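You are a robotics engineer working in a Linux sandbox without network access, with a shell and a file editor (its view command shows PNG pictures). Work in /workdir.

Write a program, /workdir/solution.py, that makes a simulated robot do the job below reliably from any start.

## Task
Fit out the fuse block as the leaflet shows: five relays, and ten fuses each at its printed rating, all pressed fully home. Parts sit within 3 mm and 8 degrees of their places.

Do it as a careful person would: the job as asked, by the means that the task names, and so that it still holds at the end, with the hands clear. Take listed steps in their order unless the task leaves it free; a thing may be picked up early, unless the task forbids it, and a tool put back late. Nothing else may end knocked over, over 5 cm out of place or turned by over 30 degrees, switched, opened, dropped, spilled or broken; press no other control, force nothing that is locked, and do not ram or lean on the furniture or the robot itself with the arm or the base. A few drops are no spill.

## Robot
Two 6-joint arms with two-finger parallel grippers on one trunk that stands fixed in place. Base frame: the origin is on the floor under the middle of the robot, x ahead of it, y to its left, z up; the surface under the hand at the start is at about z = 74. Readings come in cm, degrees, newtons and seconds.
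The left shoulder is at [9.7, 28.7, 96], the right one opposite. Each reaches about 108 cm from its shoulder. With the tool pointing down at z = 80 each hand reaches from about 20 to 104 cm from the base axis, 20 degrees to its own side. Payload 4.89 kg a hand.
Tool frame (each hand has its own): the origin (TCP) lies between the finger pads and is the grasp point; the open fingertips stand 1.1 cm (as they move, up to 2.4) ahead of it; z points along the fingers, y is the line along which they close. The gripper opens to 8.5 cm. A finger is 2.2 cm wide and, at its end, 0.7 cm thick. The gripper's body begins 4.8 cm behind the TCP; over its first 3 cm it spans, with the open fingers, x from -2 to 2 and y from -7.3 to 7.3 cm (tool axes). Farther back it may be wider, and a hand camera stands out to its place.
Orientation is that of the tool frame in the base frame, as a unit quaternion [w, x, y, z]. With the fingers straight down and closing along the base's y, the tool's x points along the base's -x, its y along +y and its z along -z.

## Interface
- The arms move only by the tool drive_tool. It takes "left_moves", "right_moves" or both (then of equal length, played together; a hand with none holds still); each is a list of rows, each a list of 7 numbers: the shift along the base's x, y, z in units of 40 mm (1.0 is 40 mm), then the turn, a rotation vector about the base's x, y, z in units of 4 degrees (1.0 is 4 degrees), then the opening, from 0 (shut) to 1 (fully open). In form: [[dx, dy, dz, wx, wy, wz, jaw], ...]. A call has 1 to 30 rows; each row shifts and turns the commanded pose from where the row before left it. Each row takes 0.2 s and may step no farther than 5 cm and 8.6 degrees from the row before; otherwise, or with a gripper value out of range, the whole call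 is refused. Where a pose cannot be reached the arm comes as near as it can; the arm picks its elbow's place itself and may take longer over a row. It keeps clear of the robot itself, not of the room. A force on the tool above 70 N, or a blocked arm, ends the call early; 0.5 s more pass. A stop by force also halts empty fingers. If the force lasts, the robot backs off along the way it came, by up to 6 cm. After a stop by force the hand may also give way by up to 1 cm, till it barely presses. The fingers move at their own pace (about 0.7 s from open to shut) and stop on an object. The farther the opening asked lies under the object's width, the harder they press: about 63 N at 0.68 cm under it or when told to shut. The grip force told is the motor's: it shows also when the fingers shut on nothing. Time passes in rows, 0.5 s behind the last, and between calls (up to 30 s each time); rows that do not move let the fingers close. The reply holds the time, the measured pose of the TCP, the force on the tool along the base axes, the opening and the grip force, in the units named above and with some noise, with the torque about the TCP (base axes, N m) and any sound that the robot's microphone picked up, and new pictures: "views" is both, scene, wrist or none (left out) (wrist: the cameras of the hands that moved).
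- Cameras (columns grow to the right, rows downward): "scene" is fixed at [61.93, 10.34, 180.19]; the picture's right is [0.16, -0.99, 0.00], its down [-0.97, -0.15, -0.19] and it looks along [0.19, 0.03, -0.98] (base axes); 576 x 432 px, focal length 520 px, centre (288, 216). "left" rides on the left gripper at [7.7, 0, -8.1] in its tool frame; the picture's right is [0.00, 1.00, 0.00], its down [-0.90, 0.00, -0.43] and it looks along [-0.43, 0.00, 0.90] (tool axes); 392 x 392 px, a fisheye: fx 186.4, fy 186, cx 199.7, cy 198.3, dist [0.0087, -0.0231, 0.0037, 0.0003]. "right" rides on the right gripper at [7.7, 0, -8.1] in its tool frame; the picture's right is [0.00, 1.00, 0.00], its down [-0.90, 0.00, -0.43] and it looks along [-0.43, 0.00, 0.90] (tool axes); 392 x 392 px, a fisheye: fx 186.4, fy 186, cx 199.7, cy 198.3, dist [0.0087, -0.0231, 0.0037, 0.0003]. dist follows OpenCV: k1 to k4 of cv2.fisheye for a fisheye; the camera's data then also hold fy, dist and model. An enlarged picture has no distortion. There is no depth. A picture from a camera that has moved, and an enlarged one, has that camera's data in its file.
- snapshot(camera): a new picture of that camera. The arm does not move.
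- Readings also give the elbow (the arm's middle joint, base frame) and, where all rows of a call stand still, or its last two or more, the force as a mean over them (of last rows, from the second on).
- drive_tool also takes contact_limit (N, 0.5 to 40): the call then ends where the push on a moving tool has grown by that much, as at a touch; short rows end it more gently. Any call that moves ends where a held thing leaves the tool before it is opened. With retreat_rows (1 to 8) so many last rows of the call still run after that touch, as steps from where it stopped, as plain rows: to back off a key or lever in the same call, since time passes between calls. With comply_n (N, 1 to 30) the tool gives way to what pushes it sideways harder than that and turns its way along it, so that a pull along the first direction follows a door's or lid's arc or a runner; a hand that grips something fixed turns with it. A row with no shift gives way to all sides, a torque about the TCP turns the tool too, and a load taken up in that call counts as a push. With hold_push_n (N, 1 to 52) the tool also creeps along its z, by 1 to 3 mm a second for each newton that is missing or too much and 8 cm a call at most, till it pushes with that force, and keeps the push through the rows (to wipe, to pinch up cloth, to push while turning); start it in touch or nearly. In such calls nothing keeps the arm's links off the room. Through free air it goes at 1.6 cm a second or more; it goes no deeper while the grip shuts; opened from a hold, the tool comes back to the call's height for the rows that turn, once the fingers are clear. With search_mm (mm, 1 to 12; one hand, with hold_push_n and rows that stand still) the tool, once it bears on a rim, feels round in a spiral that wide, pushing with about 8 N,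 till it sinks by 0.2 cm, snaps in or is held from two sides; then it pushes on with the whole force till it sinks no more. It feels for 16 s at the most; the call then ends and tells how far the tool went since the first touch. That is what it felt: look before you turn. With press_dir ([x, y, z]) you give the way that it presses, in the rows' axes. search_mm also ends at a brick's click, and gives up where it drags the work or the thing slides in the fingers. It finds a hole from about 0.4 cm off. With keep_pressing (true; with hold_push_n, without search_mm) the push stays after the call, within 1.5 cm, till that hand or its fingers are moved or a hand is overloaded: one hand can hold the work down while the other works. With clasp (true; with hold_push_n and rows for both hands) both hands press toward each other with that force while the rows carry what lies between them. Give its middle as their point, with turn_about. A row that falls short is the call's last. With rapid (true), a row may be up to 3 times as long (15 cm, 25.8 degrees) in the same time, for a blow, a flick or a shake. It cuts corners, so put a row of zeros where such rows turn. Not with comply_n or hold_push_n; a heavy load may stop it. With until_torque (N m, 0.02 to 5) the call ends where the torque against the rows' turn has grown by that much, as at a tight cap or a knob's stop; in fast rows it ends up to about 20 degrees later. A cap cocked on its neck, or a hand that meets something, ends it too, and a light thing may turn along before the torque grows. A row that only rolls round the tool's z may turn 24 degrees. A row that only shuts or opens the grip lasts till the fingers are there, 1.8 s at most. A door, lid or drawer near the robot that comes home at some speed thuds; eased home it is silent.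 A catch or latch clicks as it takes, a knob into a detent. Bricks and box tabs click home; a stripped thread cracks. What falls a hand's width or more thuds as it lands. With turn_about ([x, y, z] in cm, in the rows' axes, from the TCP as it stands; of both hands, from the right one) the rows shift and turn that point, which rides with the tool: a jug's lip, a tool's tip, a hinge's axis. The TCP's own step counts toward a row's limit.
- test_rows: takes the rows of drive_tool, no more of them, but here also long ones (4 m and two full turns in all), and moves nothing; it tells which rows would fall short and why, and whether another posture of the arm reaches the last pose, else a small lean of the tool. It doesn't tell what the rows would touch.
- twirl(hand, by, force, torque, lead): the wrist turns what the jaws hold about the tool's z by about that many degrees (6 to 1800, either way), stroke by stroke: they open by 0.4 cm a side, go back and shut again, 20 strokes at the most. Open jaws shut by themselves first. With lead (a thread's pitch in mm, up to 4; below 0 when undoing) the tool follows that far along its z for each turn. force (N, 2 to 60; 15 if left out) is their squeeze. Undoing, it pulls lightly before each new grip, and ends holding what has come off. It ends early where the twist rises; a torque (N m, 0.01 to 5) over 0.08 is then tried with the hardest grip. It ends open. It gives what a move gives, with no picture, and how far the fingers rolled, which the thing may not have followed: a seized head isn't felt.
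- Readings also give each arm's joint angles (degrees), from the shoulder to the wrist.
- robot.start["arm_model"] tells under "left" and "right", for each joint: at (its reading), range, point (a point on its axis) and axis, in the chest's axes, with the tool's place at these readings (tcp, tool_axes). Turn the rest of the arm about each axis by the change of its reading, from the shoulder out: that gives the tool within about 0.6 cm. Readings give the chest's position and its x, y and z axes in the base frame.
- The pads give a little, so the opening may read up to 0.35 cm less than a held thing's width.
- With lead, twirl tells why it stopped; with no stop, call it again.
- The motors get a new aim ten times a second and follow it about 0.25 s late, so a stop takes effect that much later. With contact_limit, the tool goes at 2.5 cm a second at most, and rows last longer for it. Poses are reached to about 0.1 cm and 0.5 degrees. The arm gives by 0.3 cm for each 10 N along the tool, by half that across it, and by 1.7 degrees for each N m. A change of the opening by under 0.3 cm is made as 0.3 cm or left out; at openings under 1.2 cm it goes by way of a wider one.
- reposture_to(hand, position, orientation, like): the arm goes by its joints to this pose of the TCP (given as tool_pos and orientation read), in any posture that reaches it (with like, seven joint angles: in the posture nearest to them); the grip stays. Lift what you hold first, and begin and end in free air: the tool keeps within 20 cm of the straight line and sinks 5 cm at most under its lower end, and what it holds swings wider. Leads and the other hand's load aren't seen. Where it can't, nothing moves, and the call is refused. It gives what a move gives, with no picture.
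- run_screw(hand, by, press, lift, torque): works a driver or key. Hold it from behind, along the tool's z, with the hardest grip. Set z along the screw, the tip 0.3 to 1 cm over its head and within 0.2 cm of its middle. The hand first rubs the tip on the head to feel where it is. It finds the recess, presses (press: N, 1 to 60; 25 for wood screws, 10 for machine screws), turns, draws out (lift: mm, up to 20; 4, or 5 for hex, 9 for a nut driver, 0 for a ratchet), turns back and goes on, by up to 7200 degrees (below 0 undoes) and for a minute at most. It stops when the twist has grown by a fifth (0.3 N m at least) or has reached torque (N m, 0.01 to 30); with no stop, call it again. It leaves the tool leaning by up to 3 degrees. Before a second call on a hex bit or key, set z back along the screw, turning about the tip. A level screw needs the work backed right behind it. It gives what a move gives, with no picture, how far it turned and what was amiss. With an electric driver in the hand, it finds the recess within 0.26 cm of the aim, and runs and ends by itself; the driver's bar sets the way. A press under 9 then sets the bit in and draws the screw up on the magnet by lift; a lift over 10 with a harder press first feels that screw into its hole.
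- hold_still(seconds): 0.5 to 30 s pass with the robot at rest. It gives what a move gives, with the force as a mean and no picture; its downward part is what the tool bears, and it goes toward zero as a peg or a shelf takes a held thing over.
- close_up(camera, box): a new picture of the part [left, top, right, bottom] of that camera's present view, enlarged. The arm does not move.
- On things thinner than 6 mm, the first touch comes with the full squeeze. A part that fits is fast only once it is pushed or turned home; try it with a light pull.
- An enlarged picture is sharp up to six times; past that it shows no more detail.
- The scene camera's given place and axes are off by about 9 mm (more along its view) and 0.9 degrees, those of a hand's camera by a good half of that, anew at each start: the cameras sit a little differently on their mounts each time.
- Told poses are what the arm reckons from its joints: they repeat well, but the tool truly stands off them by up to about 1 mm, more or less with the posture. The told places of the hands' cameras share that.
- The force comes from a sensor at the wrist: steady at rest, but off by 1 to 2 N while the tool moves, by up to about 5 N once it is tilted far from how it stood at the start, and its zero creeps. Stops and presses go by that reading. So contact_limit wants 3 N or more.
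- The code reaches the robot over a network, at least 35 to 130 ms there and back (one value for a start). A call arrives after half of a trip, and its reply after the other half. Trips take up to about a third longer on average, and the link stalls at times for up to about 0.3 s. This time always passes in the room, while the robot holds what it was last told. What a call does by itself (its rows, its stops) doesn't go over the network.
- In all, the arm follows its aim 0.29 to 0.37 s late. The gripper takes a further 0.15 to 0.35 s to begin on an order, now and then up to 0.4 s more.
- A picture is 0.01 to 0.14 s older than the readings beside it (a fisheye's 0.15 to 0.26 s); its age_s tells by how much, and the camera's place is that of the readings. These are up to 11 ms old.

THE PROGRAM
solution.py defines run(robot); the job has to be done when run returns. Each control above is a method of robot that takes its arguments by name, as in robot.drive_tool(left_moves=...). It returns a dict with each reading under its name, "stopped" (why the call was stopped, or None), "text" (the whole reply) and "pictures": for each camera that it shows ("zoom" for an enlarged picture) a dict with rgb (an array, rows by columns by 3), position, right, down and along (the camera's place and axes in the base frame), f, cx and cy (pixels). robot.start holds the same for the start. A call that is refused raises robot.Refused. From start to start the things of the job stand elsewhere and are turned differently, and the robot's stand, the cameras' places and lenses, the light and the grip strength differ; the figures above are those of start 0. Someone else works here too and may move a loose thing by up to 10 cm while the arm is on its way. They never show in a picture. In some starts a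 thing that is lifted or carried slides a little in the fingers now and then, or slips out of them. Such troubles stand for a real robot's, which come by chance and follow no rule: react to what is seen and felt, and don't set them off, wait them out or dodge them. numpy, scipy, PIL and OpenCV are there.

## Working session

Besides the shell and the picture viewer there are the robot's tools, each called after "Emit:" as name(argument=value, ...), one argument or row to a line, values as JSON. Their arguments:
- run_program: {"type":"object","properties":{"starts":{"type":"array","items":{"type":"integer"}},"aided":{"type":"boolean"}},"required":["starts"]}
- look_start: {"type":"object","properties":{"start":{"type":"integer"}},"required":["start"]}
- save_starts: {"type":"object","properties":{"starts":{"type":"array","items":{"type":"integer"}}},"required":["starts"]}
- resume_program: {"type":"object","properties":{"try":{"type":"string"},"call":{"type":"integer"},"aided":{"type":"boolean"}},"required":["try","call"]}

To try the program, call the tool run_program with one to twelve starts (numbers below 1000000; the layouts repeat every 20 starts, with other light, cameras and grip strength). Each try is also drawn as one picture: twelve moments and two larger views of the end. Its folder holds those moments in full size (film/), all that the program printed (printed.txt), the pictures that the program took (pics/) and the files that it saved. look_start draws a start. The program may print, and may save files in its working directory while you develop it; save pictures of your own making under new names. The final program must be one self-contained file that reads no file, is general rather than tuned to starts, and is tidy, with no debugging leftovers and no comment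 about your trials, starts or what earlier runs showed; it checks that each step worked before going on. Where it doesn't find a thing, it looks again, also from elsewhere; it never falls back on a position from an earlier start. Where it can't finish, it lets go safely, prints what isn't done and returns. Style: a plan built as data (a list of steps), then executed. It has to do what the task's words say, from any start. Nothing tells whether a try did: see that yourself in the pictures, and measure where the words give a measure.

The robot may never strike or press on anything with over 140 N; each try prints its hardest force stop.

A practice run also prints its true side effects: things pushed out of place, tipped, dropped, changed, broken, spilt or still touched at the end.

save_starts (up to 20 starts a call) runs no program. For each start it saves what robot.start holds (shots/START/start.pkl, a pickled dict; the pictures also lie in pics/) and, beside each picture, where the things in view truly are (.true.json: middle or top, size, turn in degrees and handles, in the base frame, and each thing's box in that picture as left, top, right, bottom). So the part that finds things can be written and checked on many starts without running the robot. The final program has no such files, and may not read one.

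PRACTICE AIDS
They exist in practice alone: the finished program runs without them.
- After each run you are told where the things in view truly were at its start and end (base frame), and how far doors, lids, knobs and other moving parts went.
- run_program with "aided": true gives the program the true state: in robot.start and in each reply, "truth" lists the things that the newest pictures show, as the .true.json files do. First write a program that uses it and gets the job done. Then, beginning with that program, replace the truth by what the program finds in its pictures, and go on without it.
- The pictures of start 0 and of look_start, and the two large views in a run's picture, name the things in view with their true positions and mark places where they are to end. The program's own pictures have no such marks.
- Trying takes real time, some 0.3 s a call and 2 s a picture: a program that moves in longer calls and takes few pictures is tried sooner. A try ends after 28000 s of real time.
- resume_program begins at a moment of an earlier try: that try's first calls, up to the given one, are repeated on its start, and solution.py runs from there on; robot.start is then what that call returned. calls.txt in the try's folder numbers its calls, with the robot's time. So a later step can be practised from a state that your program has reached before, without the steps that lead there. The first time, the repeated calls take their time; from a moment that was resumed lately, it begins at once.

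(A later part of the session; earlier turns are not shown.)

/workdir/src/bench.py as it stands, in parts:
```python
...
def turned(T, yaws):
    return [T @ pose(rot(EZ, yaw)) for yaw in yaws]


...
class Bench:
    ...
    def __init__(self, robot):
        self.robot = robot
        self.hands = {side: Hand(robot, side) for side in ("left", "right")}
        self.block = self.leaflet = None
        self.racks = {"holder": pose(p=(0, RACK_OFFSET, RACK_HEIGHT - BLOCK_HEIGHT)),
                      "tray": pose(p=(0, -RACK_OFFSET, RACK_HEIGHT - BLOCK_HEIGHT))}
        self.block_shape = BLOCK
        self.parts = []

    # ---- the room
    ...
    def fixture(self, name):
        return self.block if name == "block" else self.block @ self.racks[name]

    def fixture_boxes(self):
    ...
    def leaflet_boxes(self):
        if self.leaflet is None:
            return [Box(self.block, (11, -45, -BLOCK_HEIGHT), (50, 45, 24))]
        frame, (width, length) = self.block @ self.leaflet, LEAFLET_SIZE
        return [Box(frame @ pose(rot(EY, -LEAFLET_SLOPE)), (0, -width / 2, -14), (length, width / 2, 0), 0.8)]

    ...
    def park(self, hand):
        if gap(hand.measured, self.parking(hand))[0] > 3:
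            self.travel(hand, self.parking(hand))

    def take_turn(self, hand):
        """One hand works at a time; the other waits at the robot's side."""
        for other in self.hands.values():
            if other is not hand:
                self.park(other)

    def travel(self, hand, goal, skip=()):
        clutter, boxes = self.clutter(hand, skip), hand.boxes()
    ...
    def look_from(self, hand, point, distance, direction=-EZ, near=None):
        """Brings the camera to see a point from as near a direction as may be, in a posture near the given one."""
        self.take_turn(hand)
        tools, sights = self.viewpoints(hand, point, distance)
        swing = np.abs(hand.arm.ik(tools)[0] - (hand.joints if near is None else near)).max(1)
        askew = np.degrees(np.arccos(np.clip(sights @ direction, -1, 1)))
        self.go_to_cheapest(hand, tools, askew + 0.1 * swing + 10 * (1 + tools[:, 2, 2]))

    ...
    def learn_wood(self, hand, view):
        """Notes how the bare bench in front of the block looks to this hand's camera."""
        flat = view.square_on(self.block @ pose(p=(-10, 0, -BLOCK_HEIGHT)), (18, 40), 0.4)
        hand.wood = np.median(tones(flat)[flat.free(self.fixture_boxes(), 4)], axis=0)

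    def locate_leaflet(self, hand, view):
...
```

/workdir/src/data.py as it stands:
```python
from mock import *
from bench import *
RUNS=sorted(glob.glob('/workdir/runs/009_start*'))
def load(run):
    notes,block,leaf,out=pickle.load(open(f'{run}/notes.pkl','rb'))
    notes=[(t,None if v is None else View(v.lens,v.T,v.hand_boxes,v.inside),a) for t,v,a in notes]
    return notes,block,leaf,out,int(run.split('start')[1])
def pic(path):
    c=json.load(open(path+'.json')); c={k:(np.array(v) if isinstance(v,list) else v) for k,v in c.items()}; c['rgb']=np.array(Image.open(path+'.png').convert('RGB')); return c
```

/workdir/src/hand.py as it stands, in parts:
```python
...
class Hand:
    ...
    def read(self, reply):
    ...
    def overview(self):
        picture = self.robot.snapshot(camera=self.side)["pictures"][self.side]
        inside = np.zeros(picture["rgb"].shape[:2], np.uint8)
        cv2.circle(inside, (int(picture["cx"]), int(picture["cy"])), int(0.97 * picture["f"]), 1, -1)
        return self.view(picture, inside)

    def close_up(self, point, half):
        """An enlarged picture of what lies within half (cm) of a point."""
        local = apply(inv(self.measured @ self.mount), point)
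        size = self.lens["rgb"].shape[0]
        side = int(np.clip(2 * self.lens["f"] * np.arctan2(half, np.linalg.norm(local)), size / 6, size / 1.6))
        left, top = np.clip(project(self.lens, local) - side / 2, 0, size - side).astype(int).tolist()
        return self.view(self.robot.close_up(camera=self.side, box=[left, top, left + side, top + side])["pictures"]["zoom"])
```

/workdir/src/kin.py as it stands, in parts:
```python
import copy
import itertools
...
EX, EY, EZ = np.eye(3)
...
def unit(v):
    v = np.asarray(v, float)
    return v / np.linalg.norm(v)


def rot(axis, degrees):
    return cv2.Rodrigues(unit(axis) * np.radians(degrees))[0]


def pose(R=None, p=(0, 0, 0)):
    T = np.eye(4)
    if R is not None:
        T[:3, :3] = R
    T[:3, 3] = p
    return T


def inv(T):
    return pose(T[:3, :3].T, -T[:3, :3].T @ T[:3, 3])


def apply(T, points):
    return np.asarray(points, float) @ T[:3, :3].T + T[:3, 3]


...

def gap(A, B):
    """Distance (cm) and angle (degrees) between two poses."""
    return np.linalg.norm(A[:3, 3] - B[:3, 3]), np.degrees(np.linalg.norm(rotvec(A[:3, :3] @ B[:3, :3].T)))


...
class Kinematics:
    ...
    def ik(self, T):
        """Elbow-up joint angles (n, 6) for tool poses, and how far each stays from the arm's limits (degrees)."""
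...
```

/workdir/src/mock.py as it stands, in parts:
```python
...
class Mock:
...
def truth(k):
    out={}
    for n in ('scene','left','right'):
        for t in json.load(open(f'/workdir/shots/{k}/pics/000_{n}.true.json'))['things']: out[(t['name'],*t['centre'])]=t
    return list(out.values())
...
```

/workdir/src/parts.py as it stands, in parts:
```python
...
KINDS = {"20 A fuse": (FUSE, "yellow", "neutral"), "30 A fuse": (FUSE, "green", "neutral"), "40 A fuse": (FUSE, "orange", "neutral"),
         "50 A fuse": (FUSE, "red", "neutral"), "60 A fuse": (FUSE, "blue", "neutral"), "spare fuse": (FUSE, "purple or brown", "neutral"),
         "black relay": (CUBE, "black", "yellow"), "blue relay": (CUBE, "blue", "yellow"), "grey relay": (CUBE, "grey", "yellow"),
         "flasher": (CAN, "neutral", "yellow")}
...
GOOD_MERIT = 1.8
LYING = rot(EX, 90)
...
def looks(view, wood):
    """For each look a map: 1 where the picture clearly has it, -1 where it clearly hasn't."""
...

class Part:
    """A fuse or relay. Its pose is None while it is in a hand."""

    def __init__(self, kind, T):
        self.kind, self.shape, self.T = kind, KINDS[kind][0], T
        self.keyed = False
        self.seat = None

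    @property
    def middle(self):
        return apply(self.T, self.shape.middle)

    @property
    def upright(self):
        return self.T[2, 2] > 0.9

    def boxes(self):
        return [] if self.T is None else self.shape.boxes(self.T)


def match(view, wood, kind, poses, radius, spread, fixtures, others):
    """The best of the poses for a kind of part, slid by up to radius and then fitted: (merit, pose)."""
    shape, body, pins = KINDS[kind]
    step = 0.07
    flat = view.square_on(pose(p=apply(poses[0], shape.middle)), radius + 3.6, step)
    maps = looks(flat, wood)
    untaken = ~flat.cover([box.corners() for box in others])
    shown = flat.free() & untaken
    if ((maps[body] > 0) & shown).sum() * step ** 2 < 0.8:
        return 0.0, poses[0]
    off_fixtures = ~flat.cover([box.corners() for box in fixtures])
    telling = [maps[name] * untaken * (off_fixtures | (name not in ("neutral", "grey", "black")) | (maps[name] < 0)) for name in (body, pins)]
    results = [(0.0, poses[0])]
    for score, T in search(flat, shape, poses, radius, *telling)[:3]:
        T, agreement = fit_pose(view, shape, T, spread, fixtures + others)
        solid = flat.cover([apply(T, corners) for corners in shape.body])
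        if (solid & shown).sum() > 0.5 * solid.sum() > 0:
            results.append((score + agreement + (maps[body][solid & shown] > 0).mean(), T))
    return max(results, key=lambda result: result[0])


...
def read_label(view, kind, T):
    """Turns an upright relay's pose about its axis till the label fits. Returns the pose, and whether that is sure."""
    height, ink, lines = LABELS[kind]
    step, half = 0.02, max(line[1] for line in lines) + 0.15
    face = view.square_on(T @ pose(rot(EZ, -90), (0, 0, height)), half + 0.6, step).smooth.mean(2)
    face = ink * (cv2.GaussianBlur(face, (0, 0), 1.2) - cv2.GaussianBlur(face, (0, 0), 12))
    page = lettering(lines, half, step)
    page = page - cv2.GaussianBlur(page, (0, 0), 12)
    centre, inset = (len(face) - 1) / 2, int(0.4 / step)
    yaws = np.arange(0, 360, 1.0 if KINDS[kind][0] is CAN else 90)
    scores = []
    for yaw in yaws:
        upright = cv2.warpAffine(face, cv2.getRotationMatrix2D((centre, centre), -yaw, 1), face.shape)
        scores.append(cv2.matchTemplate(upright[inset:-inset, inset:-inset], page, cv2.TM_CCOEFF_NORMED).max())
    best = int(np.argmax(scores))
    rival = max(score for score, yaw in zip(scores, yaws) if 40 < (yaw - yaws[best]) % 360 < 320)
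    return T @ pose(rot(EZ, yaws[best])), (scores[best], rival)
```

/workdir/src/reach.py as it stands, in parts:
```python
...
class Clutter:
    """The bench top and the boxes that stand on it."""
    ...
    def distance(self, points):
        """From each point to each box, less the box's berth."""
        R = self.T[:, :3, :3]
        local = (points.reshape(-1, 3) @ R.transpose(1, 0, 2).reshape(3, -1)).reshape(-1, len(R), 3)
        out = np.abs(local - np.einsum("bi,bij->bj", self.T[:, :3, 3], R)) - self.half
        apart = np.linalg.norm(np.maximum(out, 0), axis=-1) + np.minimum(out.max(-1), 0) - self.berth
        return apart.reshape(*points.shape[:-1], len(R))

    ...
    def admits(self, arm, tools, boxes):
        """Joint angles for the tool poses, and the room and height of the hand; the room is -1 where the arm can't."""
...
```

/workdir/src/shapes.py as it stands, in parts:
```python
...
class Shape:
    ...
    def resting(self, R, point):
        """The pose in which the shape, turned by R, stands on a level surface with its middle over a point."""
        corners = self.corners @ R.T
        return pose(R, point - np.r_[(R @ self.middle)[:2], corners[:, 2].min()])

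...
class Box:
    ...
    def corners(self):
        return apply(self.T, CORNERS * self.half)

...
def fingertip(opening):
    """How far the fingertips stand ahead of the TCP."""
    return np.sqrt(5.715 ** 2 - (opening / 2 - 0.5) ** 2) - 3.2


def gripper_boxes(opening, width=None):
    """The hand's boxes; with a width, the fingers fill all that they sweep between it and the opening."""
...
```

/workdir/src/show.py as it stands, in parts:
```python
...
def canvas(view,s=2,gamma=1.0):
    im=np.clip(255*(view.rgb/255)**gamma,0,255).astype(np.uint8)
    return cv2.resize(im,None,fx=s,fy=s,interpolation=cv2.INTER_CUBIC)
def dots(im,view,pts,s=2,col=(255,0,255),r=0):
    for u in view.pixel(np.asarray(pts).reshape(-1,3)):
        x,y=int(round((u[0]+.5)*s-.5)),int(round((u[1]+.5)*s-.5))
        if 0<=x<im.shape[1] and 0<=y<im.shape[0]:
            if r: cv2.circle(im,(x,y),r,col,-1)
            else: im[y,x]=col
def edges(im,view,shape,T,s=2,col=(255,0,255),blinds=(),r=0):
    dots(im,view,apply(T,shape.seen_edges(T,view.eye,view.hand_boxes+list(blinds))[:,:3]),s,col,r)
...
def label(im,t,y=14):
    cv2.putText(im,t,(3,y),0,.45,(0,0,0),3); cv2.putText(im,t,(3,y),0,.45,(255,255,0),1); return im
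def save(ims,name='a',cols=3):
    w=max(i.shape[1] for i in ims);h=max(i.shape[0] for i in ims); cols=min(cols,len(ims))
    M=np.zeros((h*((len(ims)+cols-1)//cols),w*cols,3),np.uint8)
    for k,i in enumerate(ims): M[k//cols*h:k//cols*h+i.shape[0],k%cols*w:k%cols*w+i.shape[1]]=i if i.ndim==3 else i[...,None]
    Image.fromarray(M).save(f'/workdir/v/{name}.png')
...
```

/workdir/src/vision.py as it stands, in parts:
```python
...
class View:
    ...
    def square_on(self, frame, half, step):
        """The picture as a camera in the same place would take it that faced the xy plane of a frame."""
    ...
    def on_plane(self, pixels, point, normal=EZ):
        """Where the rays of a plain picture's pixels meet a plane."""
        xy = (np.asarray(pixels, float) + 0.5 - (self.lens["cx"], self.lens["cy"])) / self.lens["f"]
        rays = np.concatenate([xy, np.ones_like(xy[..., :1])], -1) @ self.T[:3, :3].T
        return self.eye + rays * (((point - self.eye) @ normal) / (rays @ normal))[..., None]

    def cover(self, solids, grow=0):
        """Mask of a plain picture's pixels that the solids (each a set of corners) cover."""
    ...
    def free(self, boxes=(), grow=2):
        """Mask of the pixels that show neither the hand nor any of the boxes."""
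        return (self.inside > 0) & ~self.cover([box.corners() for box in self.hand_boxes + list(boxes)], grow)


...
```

```bash
cd /workdir; python - <<'E'
s=open('src/parts.py').read()
s=s.replace("    return T @ pose(rot(EZ, yaws[best])), (scores[best], rival)\n","    return T @ pose(rot(EZ, yaws[best])), scores[best] > max(0.5, rival + 0.12)\n")
old=s[s.index("class Part:"):s.index("def match(")]
new='''class Part:
    """A fuse or relay, and where it rests: "bench", "holder", "tray", "block", or "askew" on or against something."""

    def __init__(self, kind, T, rest):
        self.kind, self.shape, self.T, self.rest = kind, KINDS[kind][0], T, rest

    @property
    def middle(self):
        return apply(self.T, self.shape.middle)

    @property
    def upright(self):
        return self.T[2, 2] > 0.9

    def boxes(self):
        return self.shape.boxes(self.T)


'''
s=s.replace(old,new)
open('src/parts.py','w').write(s)
s=open('src/kin.py').read()
s=s.replace('''def gap(A, B):''','''def swung(T, about, old, new):
    """The pose turned about a point by the least that takes one direction to another."""
    axis = np.cross(old, new)
    R = cv2.Rodrigues(axis / (np.linalg.norm(axis) + 1e-12) * np.arctan2(np.linalg.norm(axis), old @ new))[0]
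    return pose(R, about - R @ about) @ T


def gap(A, B):''')
open('src/kin.py','w').write(s)
E
cat > src/stock.py <<'E'
from bench import *  # build: drop

# ---------------------------------------------------------------- the loose parts

# Each rack's hand, its places, the kinds that it takes, and the turns that they may have there.
RACKS = {"holder": ("left", HOLDER_SLOTS, [kind for kind in KINDS if KINDS[kind][0] is FUSE], (0,)),
         "tray": ("right", TRAY_POCKETS, [kind for kind in KINDS if KINDS[kind][0] is not FUSE], range(0, 90, 10))}

# Places to look down on, in the block's frame: first those where parts usually lie, then the rest of the bench.
LOOKOUTS = [(-12, 22), (9, 21), (4, 40), (-12, -22), (9, -21), (4, -40)]
FAR_LOOKOUTS = [(-22, 0), (9, 0), (-20, 42), (-20, -42), (20, 34), (20, -34), (0, 56), (0, -56), (-2, 17), (-2, -17)]

# How far a part's pose may be off, along (cm) and about (degrees) x, y and z.
LOOSE, SQUARE, RACKED = (0.3, 0.3, 0.15, 4, 4, 6), (0.3, 0.3, 0.06, 1.5, 1.5, 6), (0.15, 0.15, 0.05, 2, 2, 4)


class Stock(Bench):
    """Finds the parts and keeps track of them."""

    def loose(self, kind=None):
        return [part for part in self.parts if part.rest != "block" and kind in (None, part.kind)]

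    def boxes_near(self, point, skip=None):
        return [box for part in self.parts if part is not skip and np.linalg.norm(part.middle - point) < 9 for box in part.boxes()]

    def rack_places(self, rack):
        return [self.fixture(rack) @ pose(p=(x, y, 0)) for x, y in RACKS[rack][1]]

    def taken(self, place, skip=None):
        return any(part is not skip and np.linalg.norm(part.T[:3, 3] - place[:3, 3]) < 1.2 for part in self.parts)

    def squared(self, shape, T):
        """Where a part rests, and its pose without the tilt and height that only a picture's errors give it."""
        middle, k = apply(T, shape.middle), np.abs(T[2, :3]).argmax()
        R = swung(T, middle, T[:3, k] * np.sign(T[2, k]), EZ)[:3, :3]
        for rack in RACKS:
            for place in self.rack_places(rack):
                if T[2, 2] > 0.99 and np.linalg.norm(T[:3, 3] - place[:3, 3]) < 0.6:
                    return rack, pose(R, (*(middle - R @ shape.middle)[:2], place[2, 3]))
        ideal = shape.resting(R, np.r_[middle[:2], self.top])
        off, angle = gap(ideal @ pose(p=shape.middle), T @ pose(p=shape.middle))
        room, _ = Clutter(self.top, self.fixture_boxes()).room(ideal[None], shape.boxes(np.eye(4)))
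        return ("bench", ideal) if off < 0.35 and angle < 7 and room[0] > 0 else ("askew", T)

    def identify(self, hand, view, guesses, radius, spread):
        """The part that fits best, from each kind's guessed poses, if any fits well."""
        fixtures, results = self.fixture_boxes(), []
        for kind, poses in guesses:
            others = self.boxes_near(poses[0][:3, 3])
            results.append((*match(view, hand.wood, kind, poses, radius, spread, fixtures, others), kind))
        merit, T, kind = max(results, key=lambda result: result[0])
        self.note("identify", view, kind, merit, T)  # build: drop
        if merit < GOOD_MERIT:
            return None
        rest, T = self.squared(KINDS[kind][0], T)
        self.parts.append(Part(kind, T, rest))
        return self.parts[-1]

    def read_rack(self, rack):
        """Notes anew what stands in a rack."""
        side, _, kinds, yaws = RACKS[rack]
        hand, frame = self.hands[side], self.fixture(rack)
        self.look_from(hand, frame[:3, 3], 28)
        if hand.wood is None:
            self.learn_wood(hand, hand.overview())
        view = hand.close_up(frame[:3, 3], 9.5)
        self.parts = [part for part in self.parts if part.rest != rack]
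        for place in sorted(self.rack_places(rack), key=lambda place: np.linalg.norm(place[:3, 3] - view.eye)):
            self.identify(hand, view, [(kind, turned(place, yaws)) for kind in kinds], 0.35, RACKED)

    def spots(self, hand, view):
        """Where an overview shows something on the bench that isn't accounted for. Forgets the parts that it shows gone."""
        step, plane = 0.2, self.block @ pose(p=(-3, 0, 0.6 - BLOCK_HEIGHT))
        flat = view.square_on(plane, (32, 62), step)
        points = flat.on_plane(np.dstack(np.meshgrid(*map(np.arange, flat.inside.shape[::-1]))), plane[:3, 3])
        bare = flat.free(self.fixture_boxes() + self.leaflet_boxes(), 2)
        bare &= np.linalg.norm((points - view.eye)[..., :2], axis=2) < 0.8 * (view.eye[2] - self.top)
        strange = bare & (looks(flat, hand.wood)["wood"] < 0)
        for part in self.loose():
            shown = bare & flat.cover([apply(part.T, corners) for corners in part.shape.body])
            if part.rest in ("bench", "askew") and shown.sum() * step ** 2 > 2.5 and strange[shown].mean() < 0.3:
                self.parts.remove(part)
        strange &= flat.free([box for part in self.parts for box in part.boxes()], 2)
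        strange = cv2.morphologyEx(strange.astype(np.uint8), cv2.MORPH_OPEN, np.ones((4, 4), np.uint8))
        _, _, stats, middles = cv2.connectedComponentsWithStats(strange)
        areas = stats[1:, cv2.CC_STAT_AREA] * step ** 2
        return list(flat.on_plane(middles[1:][(areas > 1.0) & (areas < 70)], plane[:3, 3]))

    def examine(self, hand, point):
        """Looks down on a place, and notes the part that lies there."""
        camera = hand.measured @ hand.mount
        sight = unit(point - camera[:3, 3])
        if sight[2] > -0.94 or not 0.0 < (sight @ hand.measured[:3, 0] + 0.6) < 0.9:
            self.look_from(hand, point, 24)
        view = hand.close_up(point, 5.5)
        under = np.r_[point[:2], self.top]
        lying = [(kind, [shape.resting(rot(EZ, yaw) @ LYING, under) for yaw in range(0, 360, 10)]) for kind, (shape, _, _) in KINDS.items()]
        return self.identify(hand, view, lying, 1.8, LOOSE)

    def scan(self, point):
        """Looks over the bench round a place, and notes the parts that lie there."""
        hand = self.nearer_hand(point)
        self.look_from(hand, np.r_[point[:2], self.top], 36)
        view, tried = hand.overview(), []
        while len(tried) < 14:
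            spots = [spot for spot in self.spots(hand, view) if self.nearer_hand(spot) is hand or np.linalg.norm(spot - point) < 16]
            spots = [spot for spot in spots if all(np.linalg.norm(spot - old) > 1.0 for old in tried)]
            if not spots:
                return
            tried.append(min(spots, key=lambda spot: np.linalg.norm((spot - (hand.measured @ hand.mount)[:3, 3])[:2])))
            self.examine(hand, tried[-1])

    def nearer_hand(self, point):
        return self.hands["left" if point[1] > self.block[1, 3] else "right"]
E
cat > t.py <<'E'
import sys; sys.path.insert(0,'src')
from data import *
from stock import *
class S(Stock):
    def note(s,*a): pass
ims=[]
for run in RUNS:
    notes,block,leaf,out,k=load(run)
    b=S(Mock(k%20)); b.block=block
    for t,v,a in notes:
        if t=='leaflet' and b.leaflet is None:
            h=b.hands['right']; b.learn_wood(h,v); b.leaflet=inv(block)@b.locate_leaflet(h,v)[0]
        if t=='over':
            h=b.hands[a[0]]; b.learn_wood(h,v); t0=time.time(); sp=b.spots(h,v); dt=time.time()-t0
            tr=[x for x in truth(k%20) if x['tilt']>20]
            d=[min(np.linalg.norm(np.array(x['centre'])[:2]-p[:2]) for x in tr) for p in sp]
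            vis=[x for x in tr if np.linalg.norm(np.array(x['centre'])[:2]-v.eye[:2])<20]
            miss=[(x['name'],(np.array(x['centre'])-block[:3,3])[:2].round()) for x in vis if not sp or min(np.linalg.norm(np.array(x['centre'])[:2]-p[:2]) for p in sp)>2]
            print(k,a[0],len(sp),'false',[(p-block[:3,3])[:2].round().tolist() for p,e in zip(sp,d) if e>2],'miss',miss)
            if k in (100,105,112,119):
                im=canvas(v,1); dots(im,v,sp,1,r=2) if sp else 0; ims.append(label(im,str(k)))
print(dt)
save(ims,cols=4)
E
python t.py
```

```text
100 right 3 false [] miss []
100 right 3 false [] miss []
100 left 4 false [] miss [('orange fuse', array([-0., 17.]))]
100 left 6 false [] miss [('orange fuse', array([-0., 17.]))]
101 right 4 false [] miss []
101 right 3 false [] miss []
101 left 6 false [] miss []
101 left 11 false [] miss []
103 right 4 false [] miss []
103 right 4 false [] miss []
103 left 9 false [] miss []
103 left 7 false [] miss [('orange fuse', array([ 2., 19.]))]
106 right 4 false [] miss []
106 right 4 false [] miss []
106 left 4 false [] miss []
106 left 5 false [] miss []
108 right 4 false [] miss []
108 right 4 false [] miss []
108 left 9 false [] miss []
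108 left 9 false [] miss []
109 right 2 false [] miss [('grey relay', array([ -0., -17.]))]
109 right 2 false [] miss [('grey relay', array([ -0., -17.]))]
109 left 3 false [] miss []
109 left 7 false [] miss []
112 right 3 false [] miss []
112 right 3 false [] miss []
112 left 13 false [] miss []
112 left 11 false [[27.0, 11.0]] miss []
113 right 3 false [] miss []
113 right 3 false [] miss []
113 left 8 false [] miss []
113 left 9 false [] miss []
114 right 2 false [] miss []
114 right 5 false [[26.0, -33.0], [28.0, -33.0]] miss []
114 left 3 false [] miss []
114 left 7 false [] miss []
116 right 3 false [] miss []
116 right 3 false [] miss []
116 left 8 false [] miss []
116 left 11 false [] miss []
119 right 3 false [[13.0, -25.0]] miss []
119 right 3 false [] miss []
119 left 6 false [] miss []
119 left 12 false [] miss []
0.08702898025512695
```

```bash
cd /workdir; python - <<'E'
s=open('src/stock.py').read()
s=s.replace('''        bare = flat.free(self.fixture_boxes() + self.leaflet_boxes(), 2)
        bare &= np.linalg.norm((points - view.eye)[..., :2], axis=2) < 0.8 * (view.eye[2] - self.top)
        strange = bare & (looks(flat, hand.wood)["wood"] < 0)
''','''        shown = flat.free(self.leaflet_boxes(), 2) & (np.linalg.norm((points - view.eye)[..., :2], axis=2) < 0.8 * (view.eye[2] - self.top))
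        bare, maps = shown & flat.free(self.fixture_boxes(), 2), looks(flat, hand.wood)
        strange = shown & (maps["wood"] < 0) & (bare | (maps["neutral"] < -0.8))
''')
s=s.replace('''            shown = bare & flat.cover([apply(part.T, corners) for corners in part.shape.body])
            if part.rest in ("bench", "askew") and shown.sum() * step ** 2 > 2.5 and strange[shown].mean() < 0.3:
''','''            solid = bare & flat.cover([apply(part.T, corners) for corners in part.shape.body])
            if part.rest in ("bench", "askew") and solid.sum() * step ** 2 > 2.5 and strange[solid].mean() < 0.3:
''')
s=s.replace('''LOOKOUTS = [(-12, 22), (9, 21), (4, 40), (-12, -22), (9, -21), (4, -40)]
FAR_LOOKOUTS = [(-22, 0), (9, 0), (-20, 42), (-20, -42), (20, 34), (20, -34), (0, 56), (0, -56), (-2, 17), (-2, -17)]''',
'''LOOKOUTS = [(x, side * y) for side in (1, -1) for x, y in ((10, 34), (4, 16), (-13, 26))]
FAR_LOOKOUTS = [(-22, 0), (9, 0)] + [(x, side * y) for side in (1, -1) for x, y in ((-3, 17), (-20, 44), (0, 54), (21, 34))]''')
open('src/stock.py','w').write(s)
s=open('t.py').read()
s=s.replace("h=b.hands[a[0]]; b.learn_wood(h,v);","h=b.hands[a[0]]; b.learn_wood(h,v); b.parts=[Part('20 A fuse' if 'fuse' in x['name'] else 'flasher',pose(p=np.r_[x['centre'][:2],75.75]),'holder') for x in truth(k%20) if x['tilt']<20];")
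open('t.py','w').write(s)
E
python t.py | grep -v "false \[\] miss \[\]"
```

```text
100 left 4 false [] miss [('orange fuse', array([-0., 17.]))]
100 left 6 false [] miss [('orange fuse', array([-0., 17.]))]
109 right 2 false [] miss [('grey relay', array([ -0., -17.]))]
109 right 2 false [] miss [('grey relay', array([ -0., -17.]))]
112 left 11 false [[27.0, 11.0]] miss []
114 right 5 false [[26.0, -33.0], [28.0, -33.0]] miss []
119 right 3 false [[13.0, -25.0]] miss []
0.08992242813110352
```

View /workdir/v/a.png

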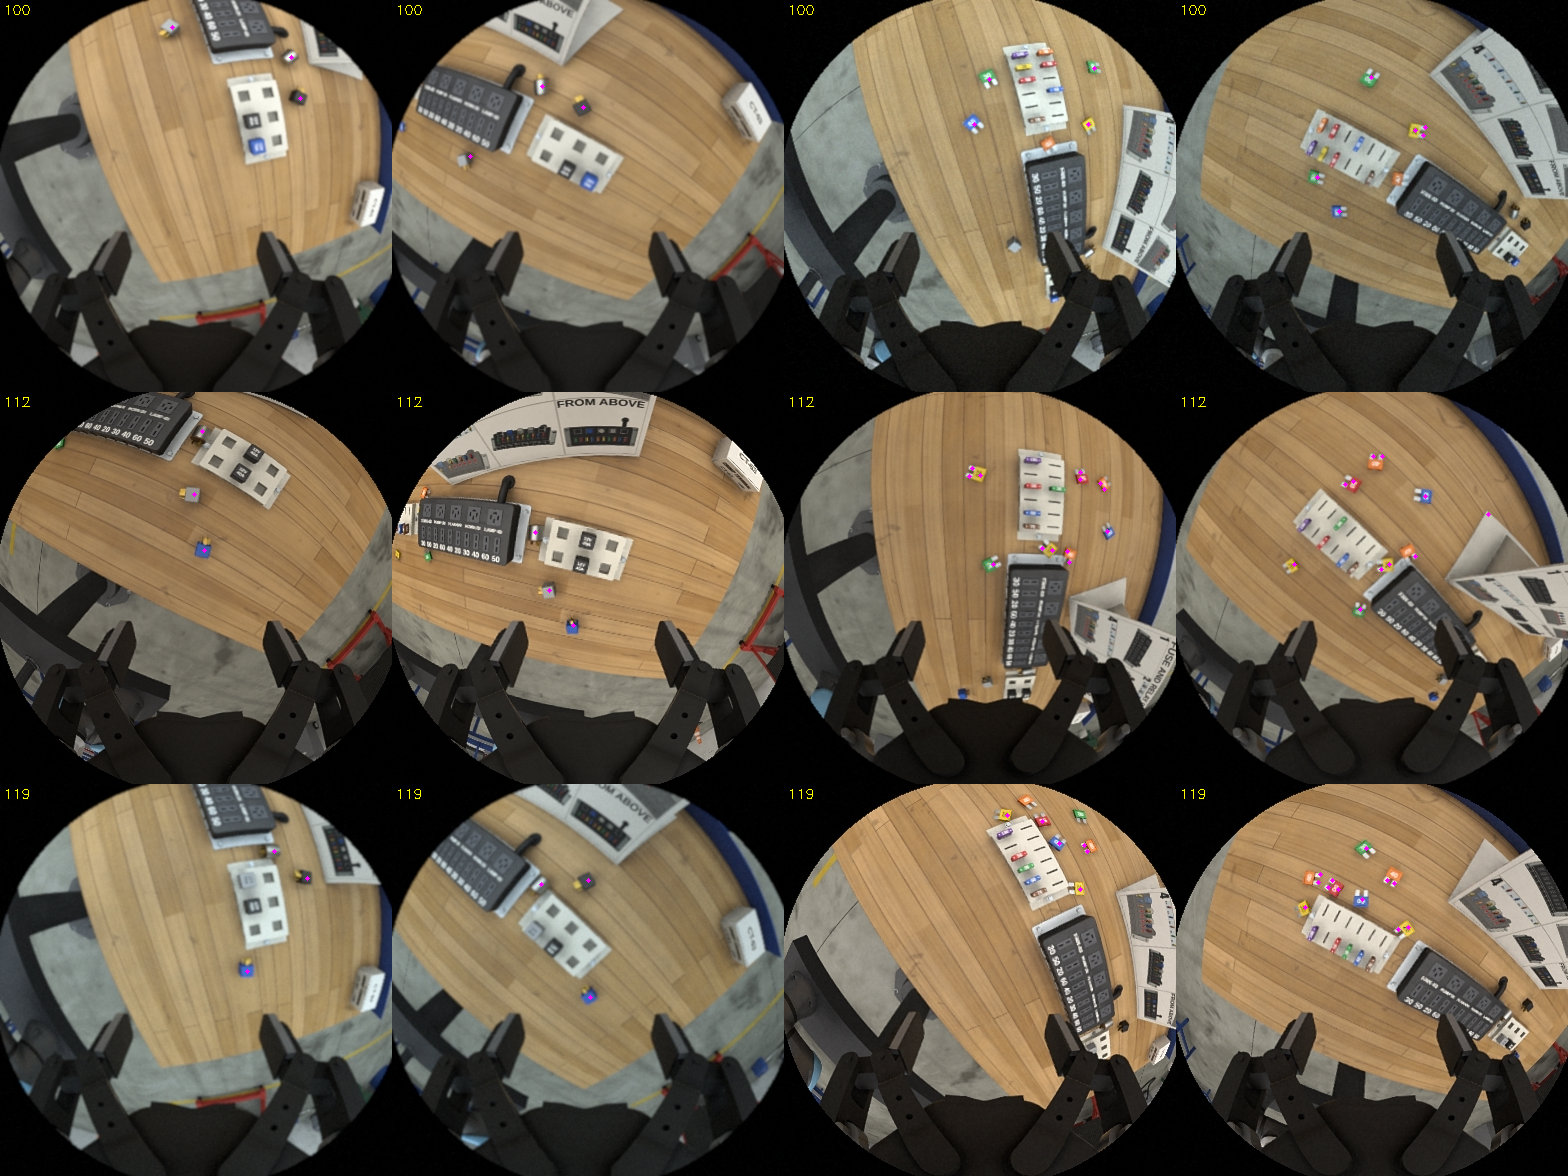

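```bash
cd /workdir; python - <<'E'
s=open('src/stock.py').read()
s=s.replace('''        strange = shown & (maps["wood"] < 0) & (bare | (maps["neutral"] < -0.8))
''','''        fixed = cv2.erode(flat.cover([box.corners() for box in self.fixture_boxes()[1:]]).astype(np.uint8), np.ones((5, 5), np.uint8)) > 0
        strange = shown & (fixed | (maps["wood"] < 0)) & (bare | (maps["neutral"] < -0.8))
''')
open('src/stock.py','w').write(s)
s=open('src/bench.py').read()
s=s.replace('''        return [Box(frame @ pose(rot(EY, -LEAFLET_SLOPE)), (0, -width / 2, -14), (length, width / 2, 0), 0.8)]''',
'''        return [Box(frame @ pose(rot(EY, -LEAFLET_SLOPE)), (0, -width / 2, -18), (length, width / 2, 0), 0.8)]''')
open('src/bench.py','w').write(s)
E
python t.py | grep -v "false \[\] miss \[\]"
cat > src/planner.py <<'E'
from stock import *  # build: drop

# ---------------------------------------------------------------- choosing grips and resting places

# The ways to pinch each shape: the axis to close along, the width, the height of the middle of the pads' patch, and a cost.
PINCHES = {FUSE: [(EY, 0.89, 2.03, 0), (EX, 2.92, 2.03, 1.5), (EX, 2.92, 1.2, 3), (EZ, 3.43, 0.44, 3)],
           CUBE: [(EX, 2.8, 1.5, 0), (EY, 2.8, 1.5, 0), (EZ, 3.7, 0.75, 3)],
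           CAN: [(rot(EZ, yaw) @ EX, 2.92, 1.75, 0) for yaw in range(0, 180, 15)] + [(EZ, 4.3, 1.05, 3)]}
SINKS = {0.9: 0.0, 0.6: 0.6, 0.34: 1.5, 0.1: 3.0}
MARGINS = (1.3, 0.9, 0.55)
HOVER = 4.0

# The most that the tool may lean (degrees) at each kind of place, and the lean that costs one point.
LEANS = {"pick": (62, 30), "block": (36, 12), "holder": (50, 22), "tray": (50, 25), "bench": (62, 30)}

Transfer = collections.namedtuple("Transfer", "hand width opening tool grip target rest")


def pad_point(R, sink, width):
    """The middle of the pad's level cross-section at a height over its lowest corner, in the tool's frame."""
    sine, cosine = abs(R[2, 0]) + 1e-9, abs(R[2, 2])
    across = min(PAD_HALF_WIDTH, sink / sine / 2)
    return np.array([np.copysign(PAD_HALF_WIDTH - across, -R[2, 0]), 0, fingertip(width) - (sink - across * sine) / cosine])


def grasps(T, axis, width, height):
    """Tool poses for one pinch of a part at T, the same in the frame of the part as the fingers set it, and their costs."""
    patch, closing = apply(T, height * EZ), T[:3, :3] @ axis
    if abs(closing[2]) < 0.2:
        T, closing = swung(T, patch, closing, unit(closing * (1, 1, 0))), unit(closing * (1, 1, 0))
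    tools, costs = [], []
    for y, lean in itertools.product((closing, -closing), range(-60, 61, 5)):
        z = rot(y, lean) @ unit(y * y[2] - EZ)
        R = np.c_[np.cross(y, z), y, z]
        for sink, cost in SINKS.items():
            tools.append(pose(R, patch - R @ pad_point(R, sink, width)))
            costs.append(cost + 2 * max(0.0, -R[2, 0]))
    return np.array(tools), inv(T) @ np.array(tools), np.array(costs)


def posture_cost(arm, tools, rest):
    """How awkward each tool pose is for the arm (infinite if out of reach), and the joint angles."""
    most, usual = LEANS[rest]
    lean = np.degrees(np.arccos(np.clip(-tools[:, 2, 2], -1, 1)))
    q, spare = arm.ik(tools)
    cost = (lean / usual) ** 2 + np.maximum(0, 35 - q[:, 2]) / 6 + np.maximum(0, 14 - spare) / 4
    return np.where((lean < most) & (spare > 5) & (q[:, 2] > 17), cost, np.inf), q


def crowding_cost(clutter, arm, tools, boxes):
    """How tight it is round the hand at each tool pose; infinite where it doesn't fit."""
    _, room, low = clutter.admits(arm, tools, boxes)
    cost, fits = np.full(len(tools), np.inf), (room > 0.05) & (low > 0.05)
    if fits.any():
        _, beside, _ = clutter.admits(arm, pose(p=0.4 * EZ) @ tools[fits], boxes)
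        cost[fits] = np.where(beside > 0, 0.2 / (room[fits] + 0.1) + 1.2 / (np.abs(beside) + 0.1), np.inf)
    return cost


class Planner(Stock):
    """Works out how to bring a part to its seat: at once, or after standing it up, or after laying it down in the open."""

    def picks(self, hand, part, T):
        """The grasps that this hand can make, as arrays: width, opening, tool pose, grip, joint angles, cost."""
        clutter, found = self.clutter(hand, [part]), []
        for axis, width, height, price in PINCHES[part.shape]:
            rise = abs(T[2, :3] @ axis)
            if rise > (0.6 if part.rest == "askew" and T is part.T else 0.2):
                continue
            tools, grips, costs = grasps(T, axis, width, height)
            awkward, q = posture_cost(hand.arm, tools, "pick")
            usable = np.isfinite(awkward)
            if usable.any():
                tight = np.array([crowding_cost(clutter, hand.arm, tools[usable], gripper_boxes(width + margin, width))
                                  + 1 / (margin / 2 + 0.1) for margin in MARGINS])
                costs = price + 4 * rise + costs[usable] + awkward[usable] + tight.min(0)
                columns = np.full(len(costs), width), width + np.array(MARGINS)[tight.argmin(0)], tools[usable], grips[usable], q[usable], costs
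                found.append([column[np.isfinite(costs)] for column in columns])
        return [np.concatenate(column) for column in zip(*found)]

    def transfers(self, part, T, targets, like=None):
        """Ways to bring a part from T to the targets (pose, kind of place, cost), the best first and one per target."""
        found, places = [], np.array([target[0] for target in targets])
        for hand in self.hands.values() if like is None else [like.hand]:
            picks = self.picks(hand, part, T) if targets else []
            if not picks or not len(picks[0]):
                continue
            widths, openings, tools, grips, q, costs = picks
            if like is not None:
                costs = costs + [min(2.0, gap(tool, like.tool)[1] / 10) for tool in tools]
            rests = np.array([target[1] for target in targets])
            i, j = np.nonzero(grips[:, :3, 2] @ places[:, 2, :3].T < -0.45)
            ends, total = places[j] @ grips[i], costs[i] + np.array([target[2] for target in targets])[j]
            for rest in set(rests[j]):
                these = rests[j] == rest
                awkward, q_end = posture_cost(hand.arm, ends[these], rest)
                total[these] += awkward + 0.004 * np.abs(q_end - q[i[these]]).max(1)
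            order, clutter, fitting = np.argsort(total)[:np.isfinite(total).sum()], self.clutter(hand, [part]), 0
            for first in range(0, min(len(order), 6000), 600):
                batch = order[first:first + 600]
                for width in set(widths[i[batch]]):
                    these = batch[widths[i[batch]] == width]
                    total[these] += crowding_cost(clutter, hand.arm, ends[these], gripper_boxes(width + MARGINS[-1], width))
                for k in batch[np.isfinite(total[batch])]:
                    transfer = Transfer(hand, widths[i[k]], openings[i[k]], tools[i[k]], grips[i[k]], *targets[j[k]][:2])
                    found.append((total[k] + (hand is not self.working), j[k], transfer))
                    fitting += 1
                if fitting > 100:
                    break
        best = {}
        for cost, j, transfer in sorted(found, key=lambda entry: entry[0]):
            best.setdefault(j, (cost, transfer))
        return list(best.values())

    def open_spots(self, part, T):
        """Places on the bench in front of the fixtures with nothing else near, and what it costs to carry a part there."""
        points = apply(self.block, [(x, y, -BLOCK_HEIGHT) for x in (-14, -19, -24, -29) for y in range(-35, 36, 7)])
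        boxes = self.fixture_boxes() + [box for other in self.parts if other is not part for box in other.boxes()]
        clear = Clutter(self.top, boxes).distance(points).min(1)
        costs = np.linalg.norm(points - T[:3, 3], axis=1) / 15 + np.maximum(0, 9 - clear) / 2
        return [(points[k], costs[k]) for k in np.argsort(costs) if clear[k] > 5][:10]

    def targets(self, part, T, seat, moves):
        """Where a part may go when so many moves are left."""
        shape = part.shape
        if moves == 1:
            return [(place, "block", 0) for place in turned(seat, (0, 180) if shape is FUSE else (0,))]
        if moves == 3:
            turns = [rot(EZ, yaw) @ LYING @ rot(EZ, roll) for yaw in range(0, 360, 15) for roll in range(0, 360, 180 if shape is FUSE else 90)]
            return [(shape.resting(R, point), "bench", cost) for point, cost in self.open_spots(part, T) for R in turns]
        rack = {FUSE: "holder", CAN: "tray"}.get(shape)
        yaws = range(0, 360, 180 if shape is FUSE else 15)
        free = [place for place in self.rack_places(rack) if not self.taken(place, part)] if rack else []
        targets = [(target, rack, 0) for place in free for target in turned(place, yaws)]
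        if shape is not FUSE:
            targets += [(shape.resting(rot(EZ, yaw), point), "bench", cost + 8 * (shape is CAN))
                        for point, cost in self.open_spots(part, T) for yaw in yaws]
        return targets

    def way(self, part, T, seat, moves):
        """The cost and the first transfer of a way to the seat in just so many moves, or None."""
        for cost, transfer in self.transfers(part, T, self.targets(part, T, seat, moves))[:6]:
            rest = self.way(part, transfer.target, seat, moves - 1) if moves > 1 else (0,)
            if rest is not None:
                return cost + rest[0], transfer
        return None

    def next_transfer(self, part, seat):
        """The number of moves to the seat, their cost and the first of them; None if there is no way."""
        fewest = 3 if part.rest == "askew" else 1 if part.upright else 2
        for moves in [*range(fewest, 4), *range(fewest - 1, 1, -1)]:
            way = self.way(part, part.T, seat, moves)
            if way is not None:
                return (moves, *way)
        return None
E
sed -i 's/^import copy$/import collections\nimport copy/' src/kin.py
python - <<'E'
s=open('/workdir/src/bench.py').read()
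s=s.replace("        self.parts = []\n","        self.working = None\n        self.parts = []\n")
s=s.replace('''                self.park(other)
''','''                self.park(other)
        self.working = hand
''')
open('/workdir/src/bench.py','w').write(s)
E
python - <<'E'
import json,glob
for k in (0,3,13):
    for t in json.load(open(f'/workdir/shots/{k}/pics/000_scene.true.json'))['things']:
        if t['tilt']>20 and k==0: print(t)
E
```

```text
100 left 4 false [] miss [('orange fuse', array([-0., 17.]))]
100 left 6 false [] miss [('orange fuse', array([-0., 17.]))]
109 right 2 false [] miss [('grey relay', array([ -0., -17.]))]
109 right 2 false [] miss [('grey relay', array([ -0., -17.]))]
114 right 5 false [[26.0, -33.0], [28.0, -33.0]] miss []
119 right 3 false [[13.0, -25.0]] miss []
0.08305716514587402
{'name': 'green fuse', 'centre': [101.3, 37.6, 74.4], 'size': [0.9, 2.9, 3.4], 'yaw': -3.0, 'tilt': 88, 'foot_top_z': [73.9, 74.9], 'box': [184, 106, 200, 123]}
{'name': 'yellow fuse', 'centre': [96.8, 24.1, 74.4], 'size': [0.9, 2.9, 3.4], 'yaw': -67.0, 'tilt': 88, 'foot_top_z': [73.9, 74.9], 'box': [241, 136, 260, 152]}
{'name': 'blue fuse', 'centre': [72.3, 29.4, 74.4], 'size': [0.9, 2.9, 3.4], 'yaw': -61.0, 'tilt': 88, 'foot_top_z': [73.9, 74.9], 'box': [194, 245, 214, 262]}
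{'name': 'green fuse', 'centre': [77.4, 37.7, 74.4], 'size': [0.9, 2.9, 3.4], 'yaw': -79.0, 'tilt': 88, 'foot_top_z': [73.9, 74.9], 'box': [161, 215, 178, 230]}
{'name': 'orange fuse', 'centre': [86.3, 21.5, 74.7], 'size': [0.9, 2.9, 3.4], 'yaw': 90.0, 'tilt': 96, 'foot_top_z': [74.0, 75.4], 'box': [245, 185, 263, 201]}
{'name': 'black relay', 'centre': [96.1, -20.4, 75.4], 'size': [2.8, 2.8, 3.7], 'yaw': 59.0, 'tilt': 90, 'foot_top_z': [74.0, 76.8], 'box': [452, 169, 474, 190]}
{'name': 'round flasher relay', 'centre': [96.3, -11.6, 75.5], 'size': [3.0, 3.0, 4.3], 'yaw': -145.0, 'tilt': 91, 'foot_top_z': [73.9, 77.1], 'box': [410, 159, 430, 182]}
{'name': 'grey relay', 'centre': [73.7, -1.4, 75.4], 'size': [2.8, 2.8, 3.7], 'yaw': -145.0, 'tilt': 90, 'foot_top_z': [74.0, 76.8], 'box': [345, 258, 364, 280]}
```

```bash
cd /workdir; cat > t2.py <<'E'
import sys; sys.path.insert(0,'src')
from data import *
from planner import *
class S(Planner):
    def note(s,tag,view,*a): s.last=a
for run in RUNS[:4]:
    notes,block,leaf,out,k=load(run)
    b=S(Mock(k%20)); b.block=block
    for t,v,a in notes:
        if t=='over': b.learn_wood(b.hands[a[0]],v)
        if t in('near','part') and a[1]['tilt']>20:
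            tr=a[1]; p=np.array(tr['centre'])
            if unit(p-v.eye)[2]>-0.94: continue
            b.parts=[]; under=np.r_[p[:2]+.7,b.top]; t0=time.time()
            lying = [(kind, [shape.resting(rot(EZ, yaw) @ LYING, under) for yaw in range(0, 360, 10)]) for kind, (shape, _, _) in KINDS.items()]
            part=b.identify(b.hands[a[0]],v,lying,1.8,LOOSE)
            if part is None: print(k,tr['name'],'NONE',b.last[:2]); continue
            z=part.T[:3,2]; print(k,t,tr['name'],part.kind,part.rest,round(b.last[1],2),(part.middle-p).round(2),tr['yaw'],tr['tilt'],round(np.degrees(np.arctan2(z[1],z[0]))),round(np.degrees(np.arccos(z[2]))),round(time.time()-t0,1))
E
python t2.py
```

```text
100 part black relay black relay bench 3.44 [-0.01  0.1   0.03] 59.0 90 -122 90 1.1
100 part round flasher relay flasher bench 2.01 [-0.01  0.09  0.05] -145.0 91 -145 90 1.1
100 near black relay black relay bench 3.58 [-0.02  0.05  0.03] 59.0 90 -122 90 1.3
100 near round flasher relay flasher bench 2.17 [-0.03  0.08  0.05] -145.0 91 -145 90 1.0
100 near grey relay grey relay bench 3.46 [0.04 0.09 0.03] -145.0 90 34 90 1.1
100 part blue fuse 60 A fuse bench 3.47 [ 0.03 -0.07  0.07] -61.0 88 119 90 1.5
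100 part green fuse 30 A fuse bench 3.35 [ 0.04 -0.11  0.07] -79.0 88 101 90 1.4
100 part green fuse 30 A fuse bench 3.25 [ 0.08 -0.05  0.07] -3.0 88 177 90 1.1
100 part yellow fuse 20 A fuse bench 3.44 [ 0.04 -0.02  0.07] -67.0 88 113 90 1.1
101 part round flasher relay spare fuse askew 1.93 [-0.29 -0.16 -1.08] 116.0 91 -159 91 1.1
101 part grey relay grey relay bench 3.53 [ 0.09  0.06 -0.04] -123.0 90 56 90 1.1
101 part black relay black relay bench 2.92 [ 0.06  0.07 -0.04] 107.0 90 -74 90 1.1
101 near blue relay blue relay bench 3.58 [ 0.03 -0.01 -0.04] -22.0 90 157 90 1.6
101 near round flasher relay flasher askew 2.44 [0.03 0.11 0.02] 116.0 91 27 93 1.0
101 near grey relay grey relay bench 3.55 [ 0.11  0.01 -0.04] -123.0 90 56 90 1.1
101 near black relay black relay bench 3.46 [ 0.06  0.01 -0.04] 107.0 90 -74 90 1.0
101 part blue fuse 60 A fuse bench 3.45 [-0.14  0.04 -0.  ] 42.0 88 -138 90 1.6
101 part yellow fuse 20 A fuse bench 3.54 [-0.08  0.09 -0.  ] 77.0 88 -104 90 1.1
101 part yellow fuse 20 A fuse bench 3.35 [-0.15  0.13 -0.  ] 3.0 88 -177 90 1.3
101 part orange fuse 40 A fuse bench 3.08 [-0.12  0.11 -0.  ] -66.0 88 114 90 1.3
103 part blue relay blue relay bench 3.1 [ 0.15 -0.02  0.  ] -91.0 90 88 90 1.8
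103 part grey relay grey relay bench 2.54 [0.17 0.02 0.  ] -14.0 90 165 90 1.3
103 part black relay black relay bench 3.58 [0.09 0.07 0.  ] -130.0 90 49 90 1.0
103 part round flasher relay flasher askew 2.27 [ 0.08 -0.02 -0.  ] -19.0 91 -18 93 1.1
103 near blue relay blue relay bench 3.59 [ 0.04 -0.03  0.  ] -91.0 90 88 90 1.3
103 near round flasher relay flasher askew 2.47 [ 0.06 -0.01  0.08] -19.0 91 -19 92 1.0
103 near grey relay grey relay bench 3.44 [0.08 0.03 0.  ] -14.0 90 165 90 1.0
103 near black relay black relay bench 3.57 [0.01 0.03 0.  ] -130.0 90 49 90 1.0
103 part red fuse 50 A fuse bench 3.47 [ 0.03 -0.02  0.04] 69.0 88 -112 90 1.0
103 part blue fuse 60 A fuse bench 3.26 [ 0.06 -0.01  0.04] 95.0 88 -85 90 1.3
103 part yellow fuse 20 A fuse bench 3.39 [ 0.08 -0.06  0.04] 97.0 88 -82 90 1.3
103 part orange fuse 40 A fuse askew 3.05 [-0.01 -0.11 -0.26] -99.0 85 19 86 1.5
103 near orange fuse 40 A fuse askew 3.14 [-0.   -0.03 -0.25] -99.0 85 18 91 1.5
```

```bash
cd /workdir; cat > t2.py <<'E'
import sys; sys.path.insert(0,'src')
from data import *
from planner import *
class S(Planner):
    def note(s,tag,view,*a): s.last=a
ims=[]
for run in RUNS:
    notes,block,leaf,out,k=load(run)
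    b=S(Mock(k%20)); b.block=block
    for t,v,a in notes:
        if t=='over': b.learn_wood(b.hands[a[0]],v)
        if t in('near',) and a[1]['tilt']>20 and ('flash' in a[1]['name'] or k in (100,) and 'orange' in a[1]['name']):
            tr=a[1]; p=np.array(tr['centre'])
            b.parts=[]; under=np.r_[p[:2]+.7,b.top]; t0=time.time()
            lying = [(kind, [shape.resting(rot(EZ, yaw) @ LYING, under) for yaw in range(0, 360, 10)]) for kind, (shape, _, _) in KINDS.items() if kind!='spare fuse']
            part=b.identify(b.hands[a[0]],v,lying,1.8,LOOSE)
            im=canvas(v,1); edges(im,v,KINDS[b.last[0]][0],b.last[2],1); ims.append(label(im,f'{k} {b.last[0]} {b.last[1]:.2f}'))
save(ims,cols=4)
E
python t2.py
```

```text
(no output)
```

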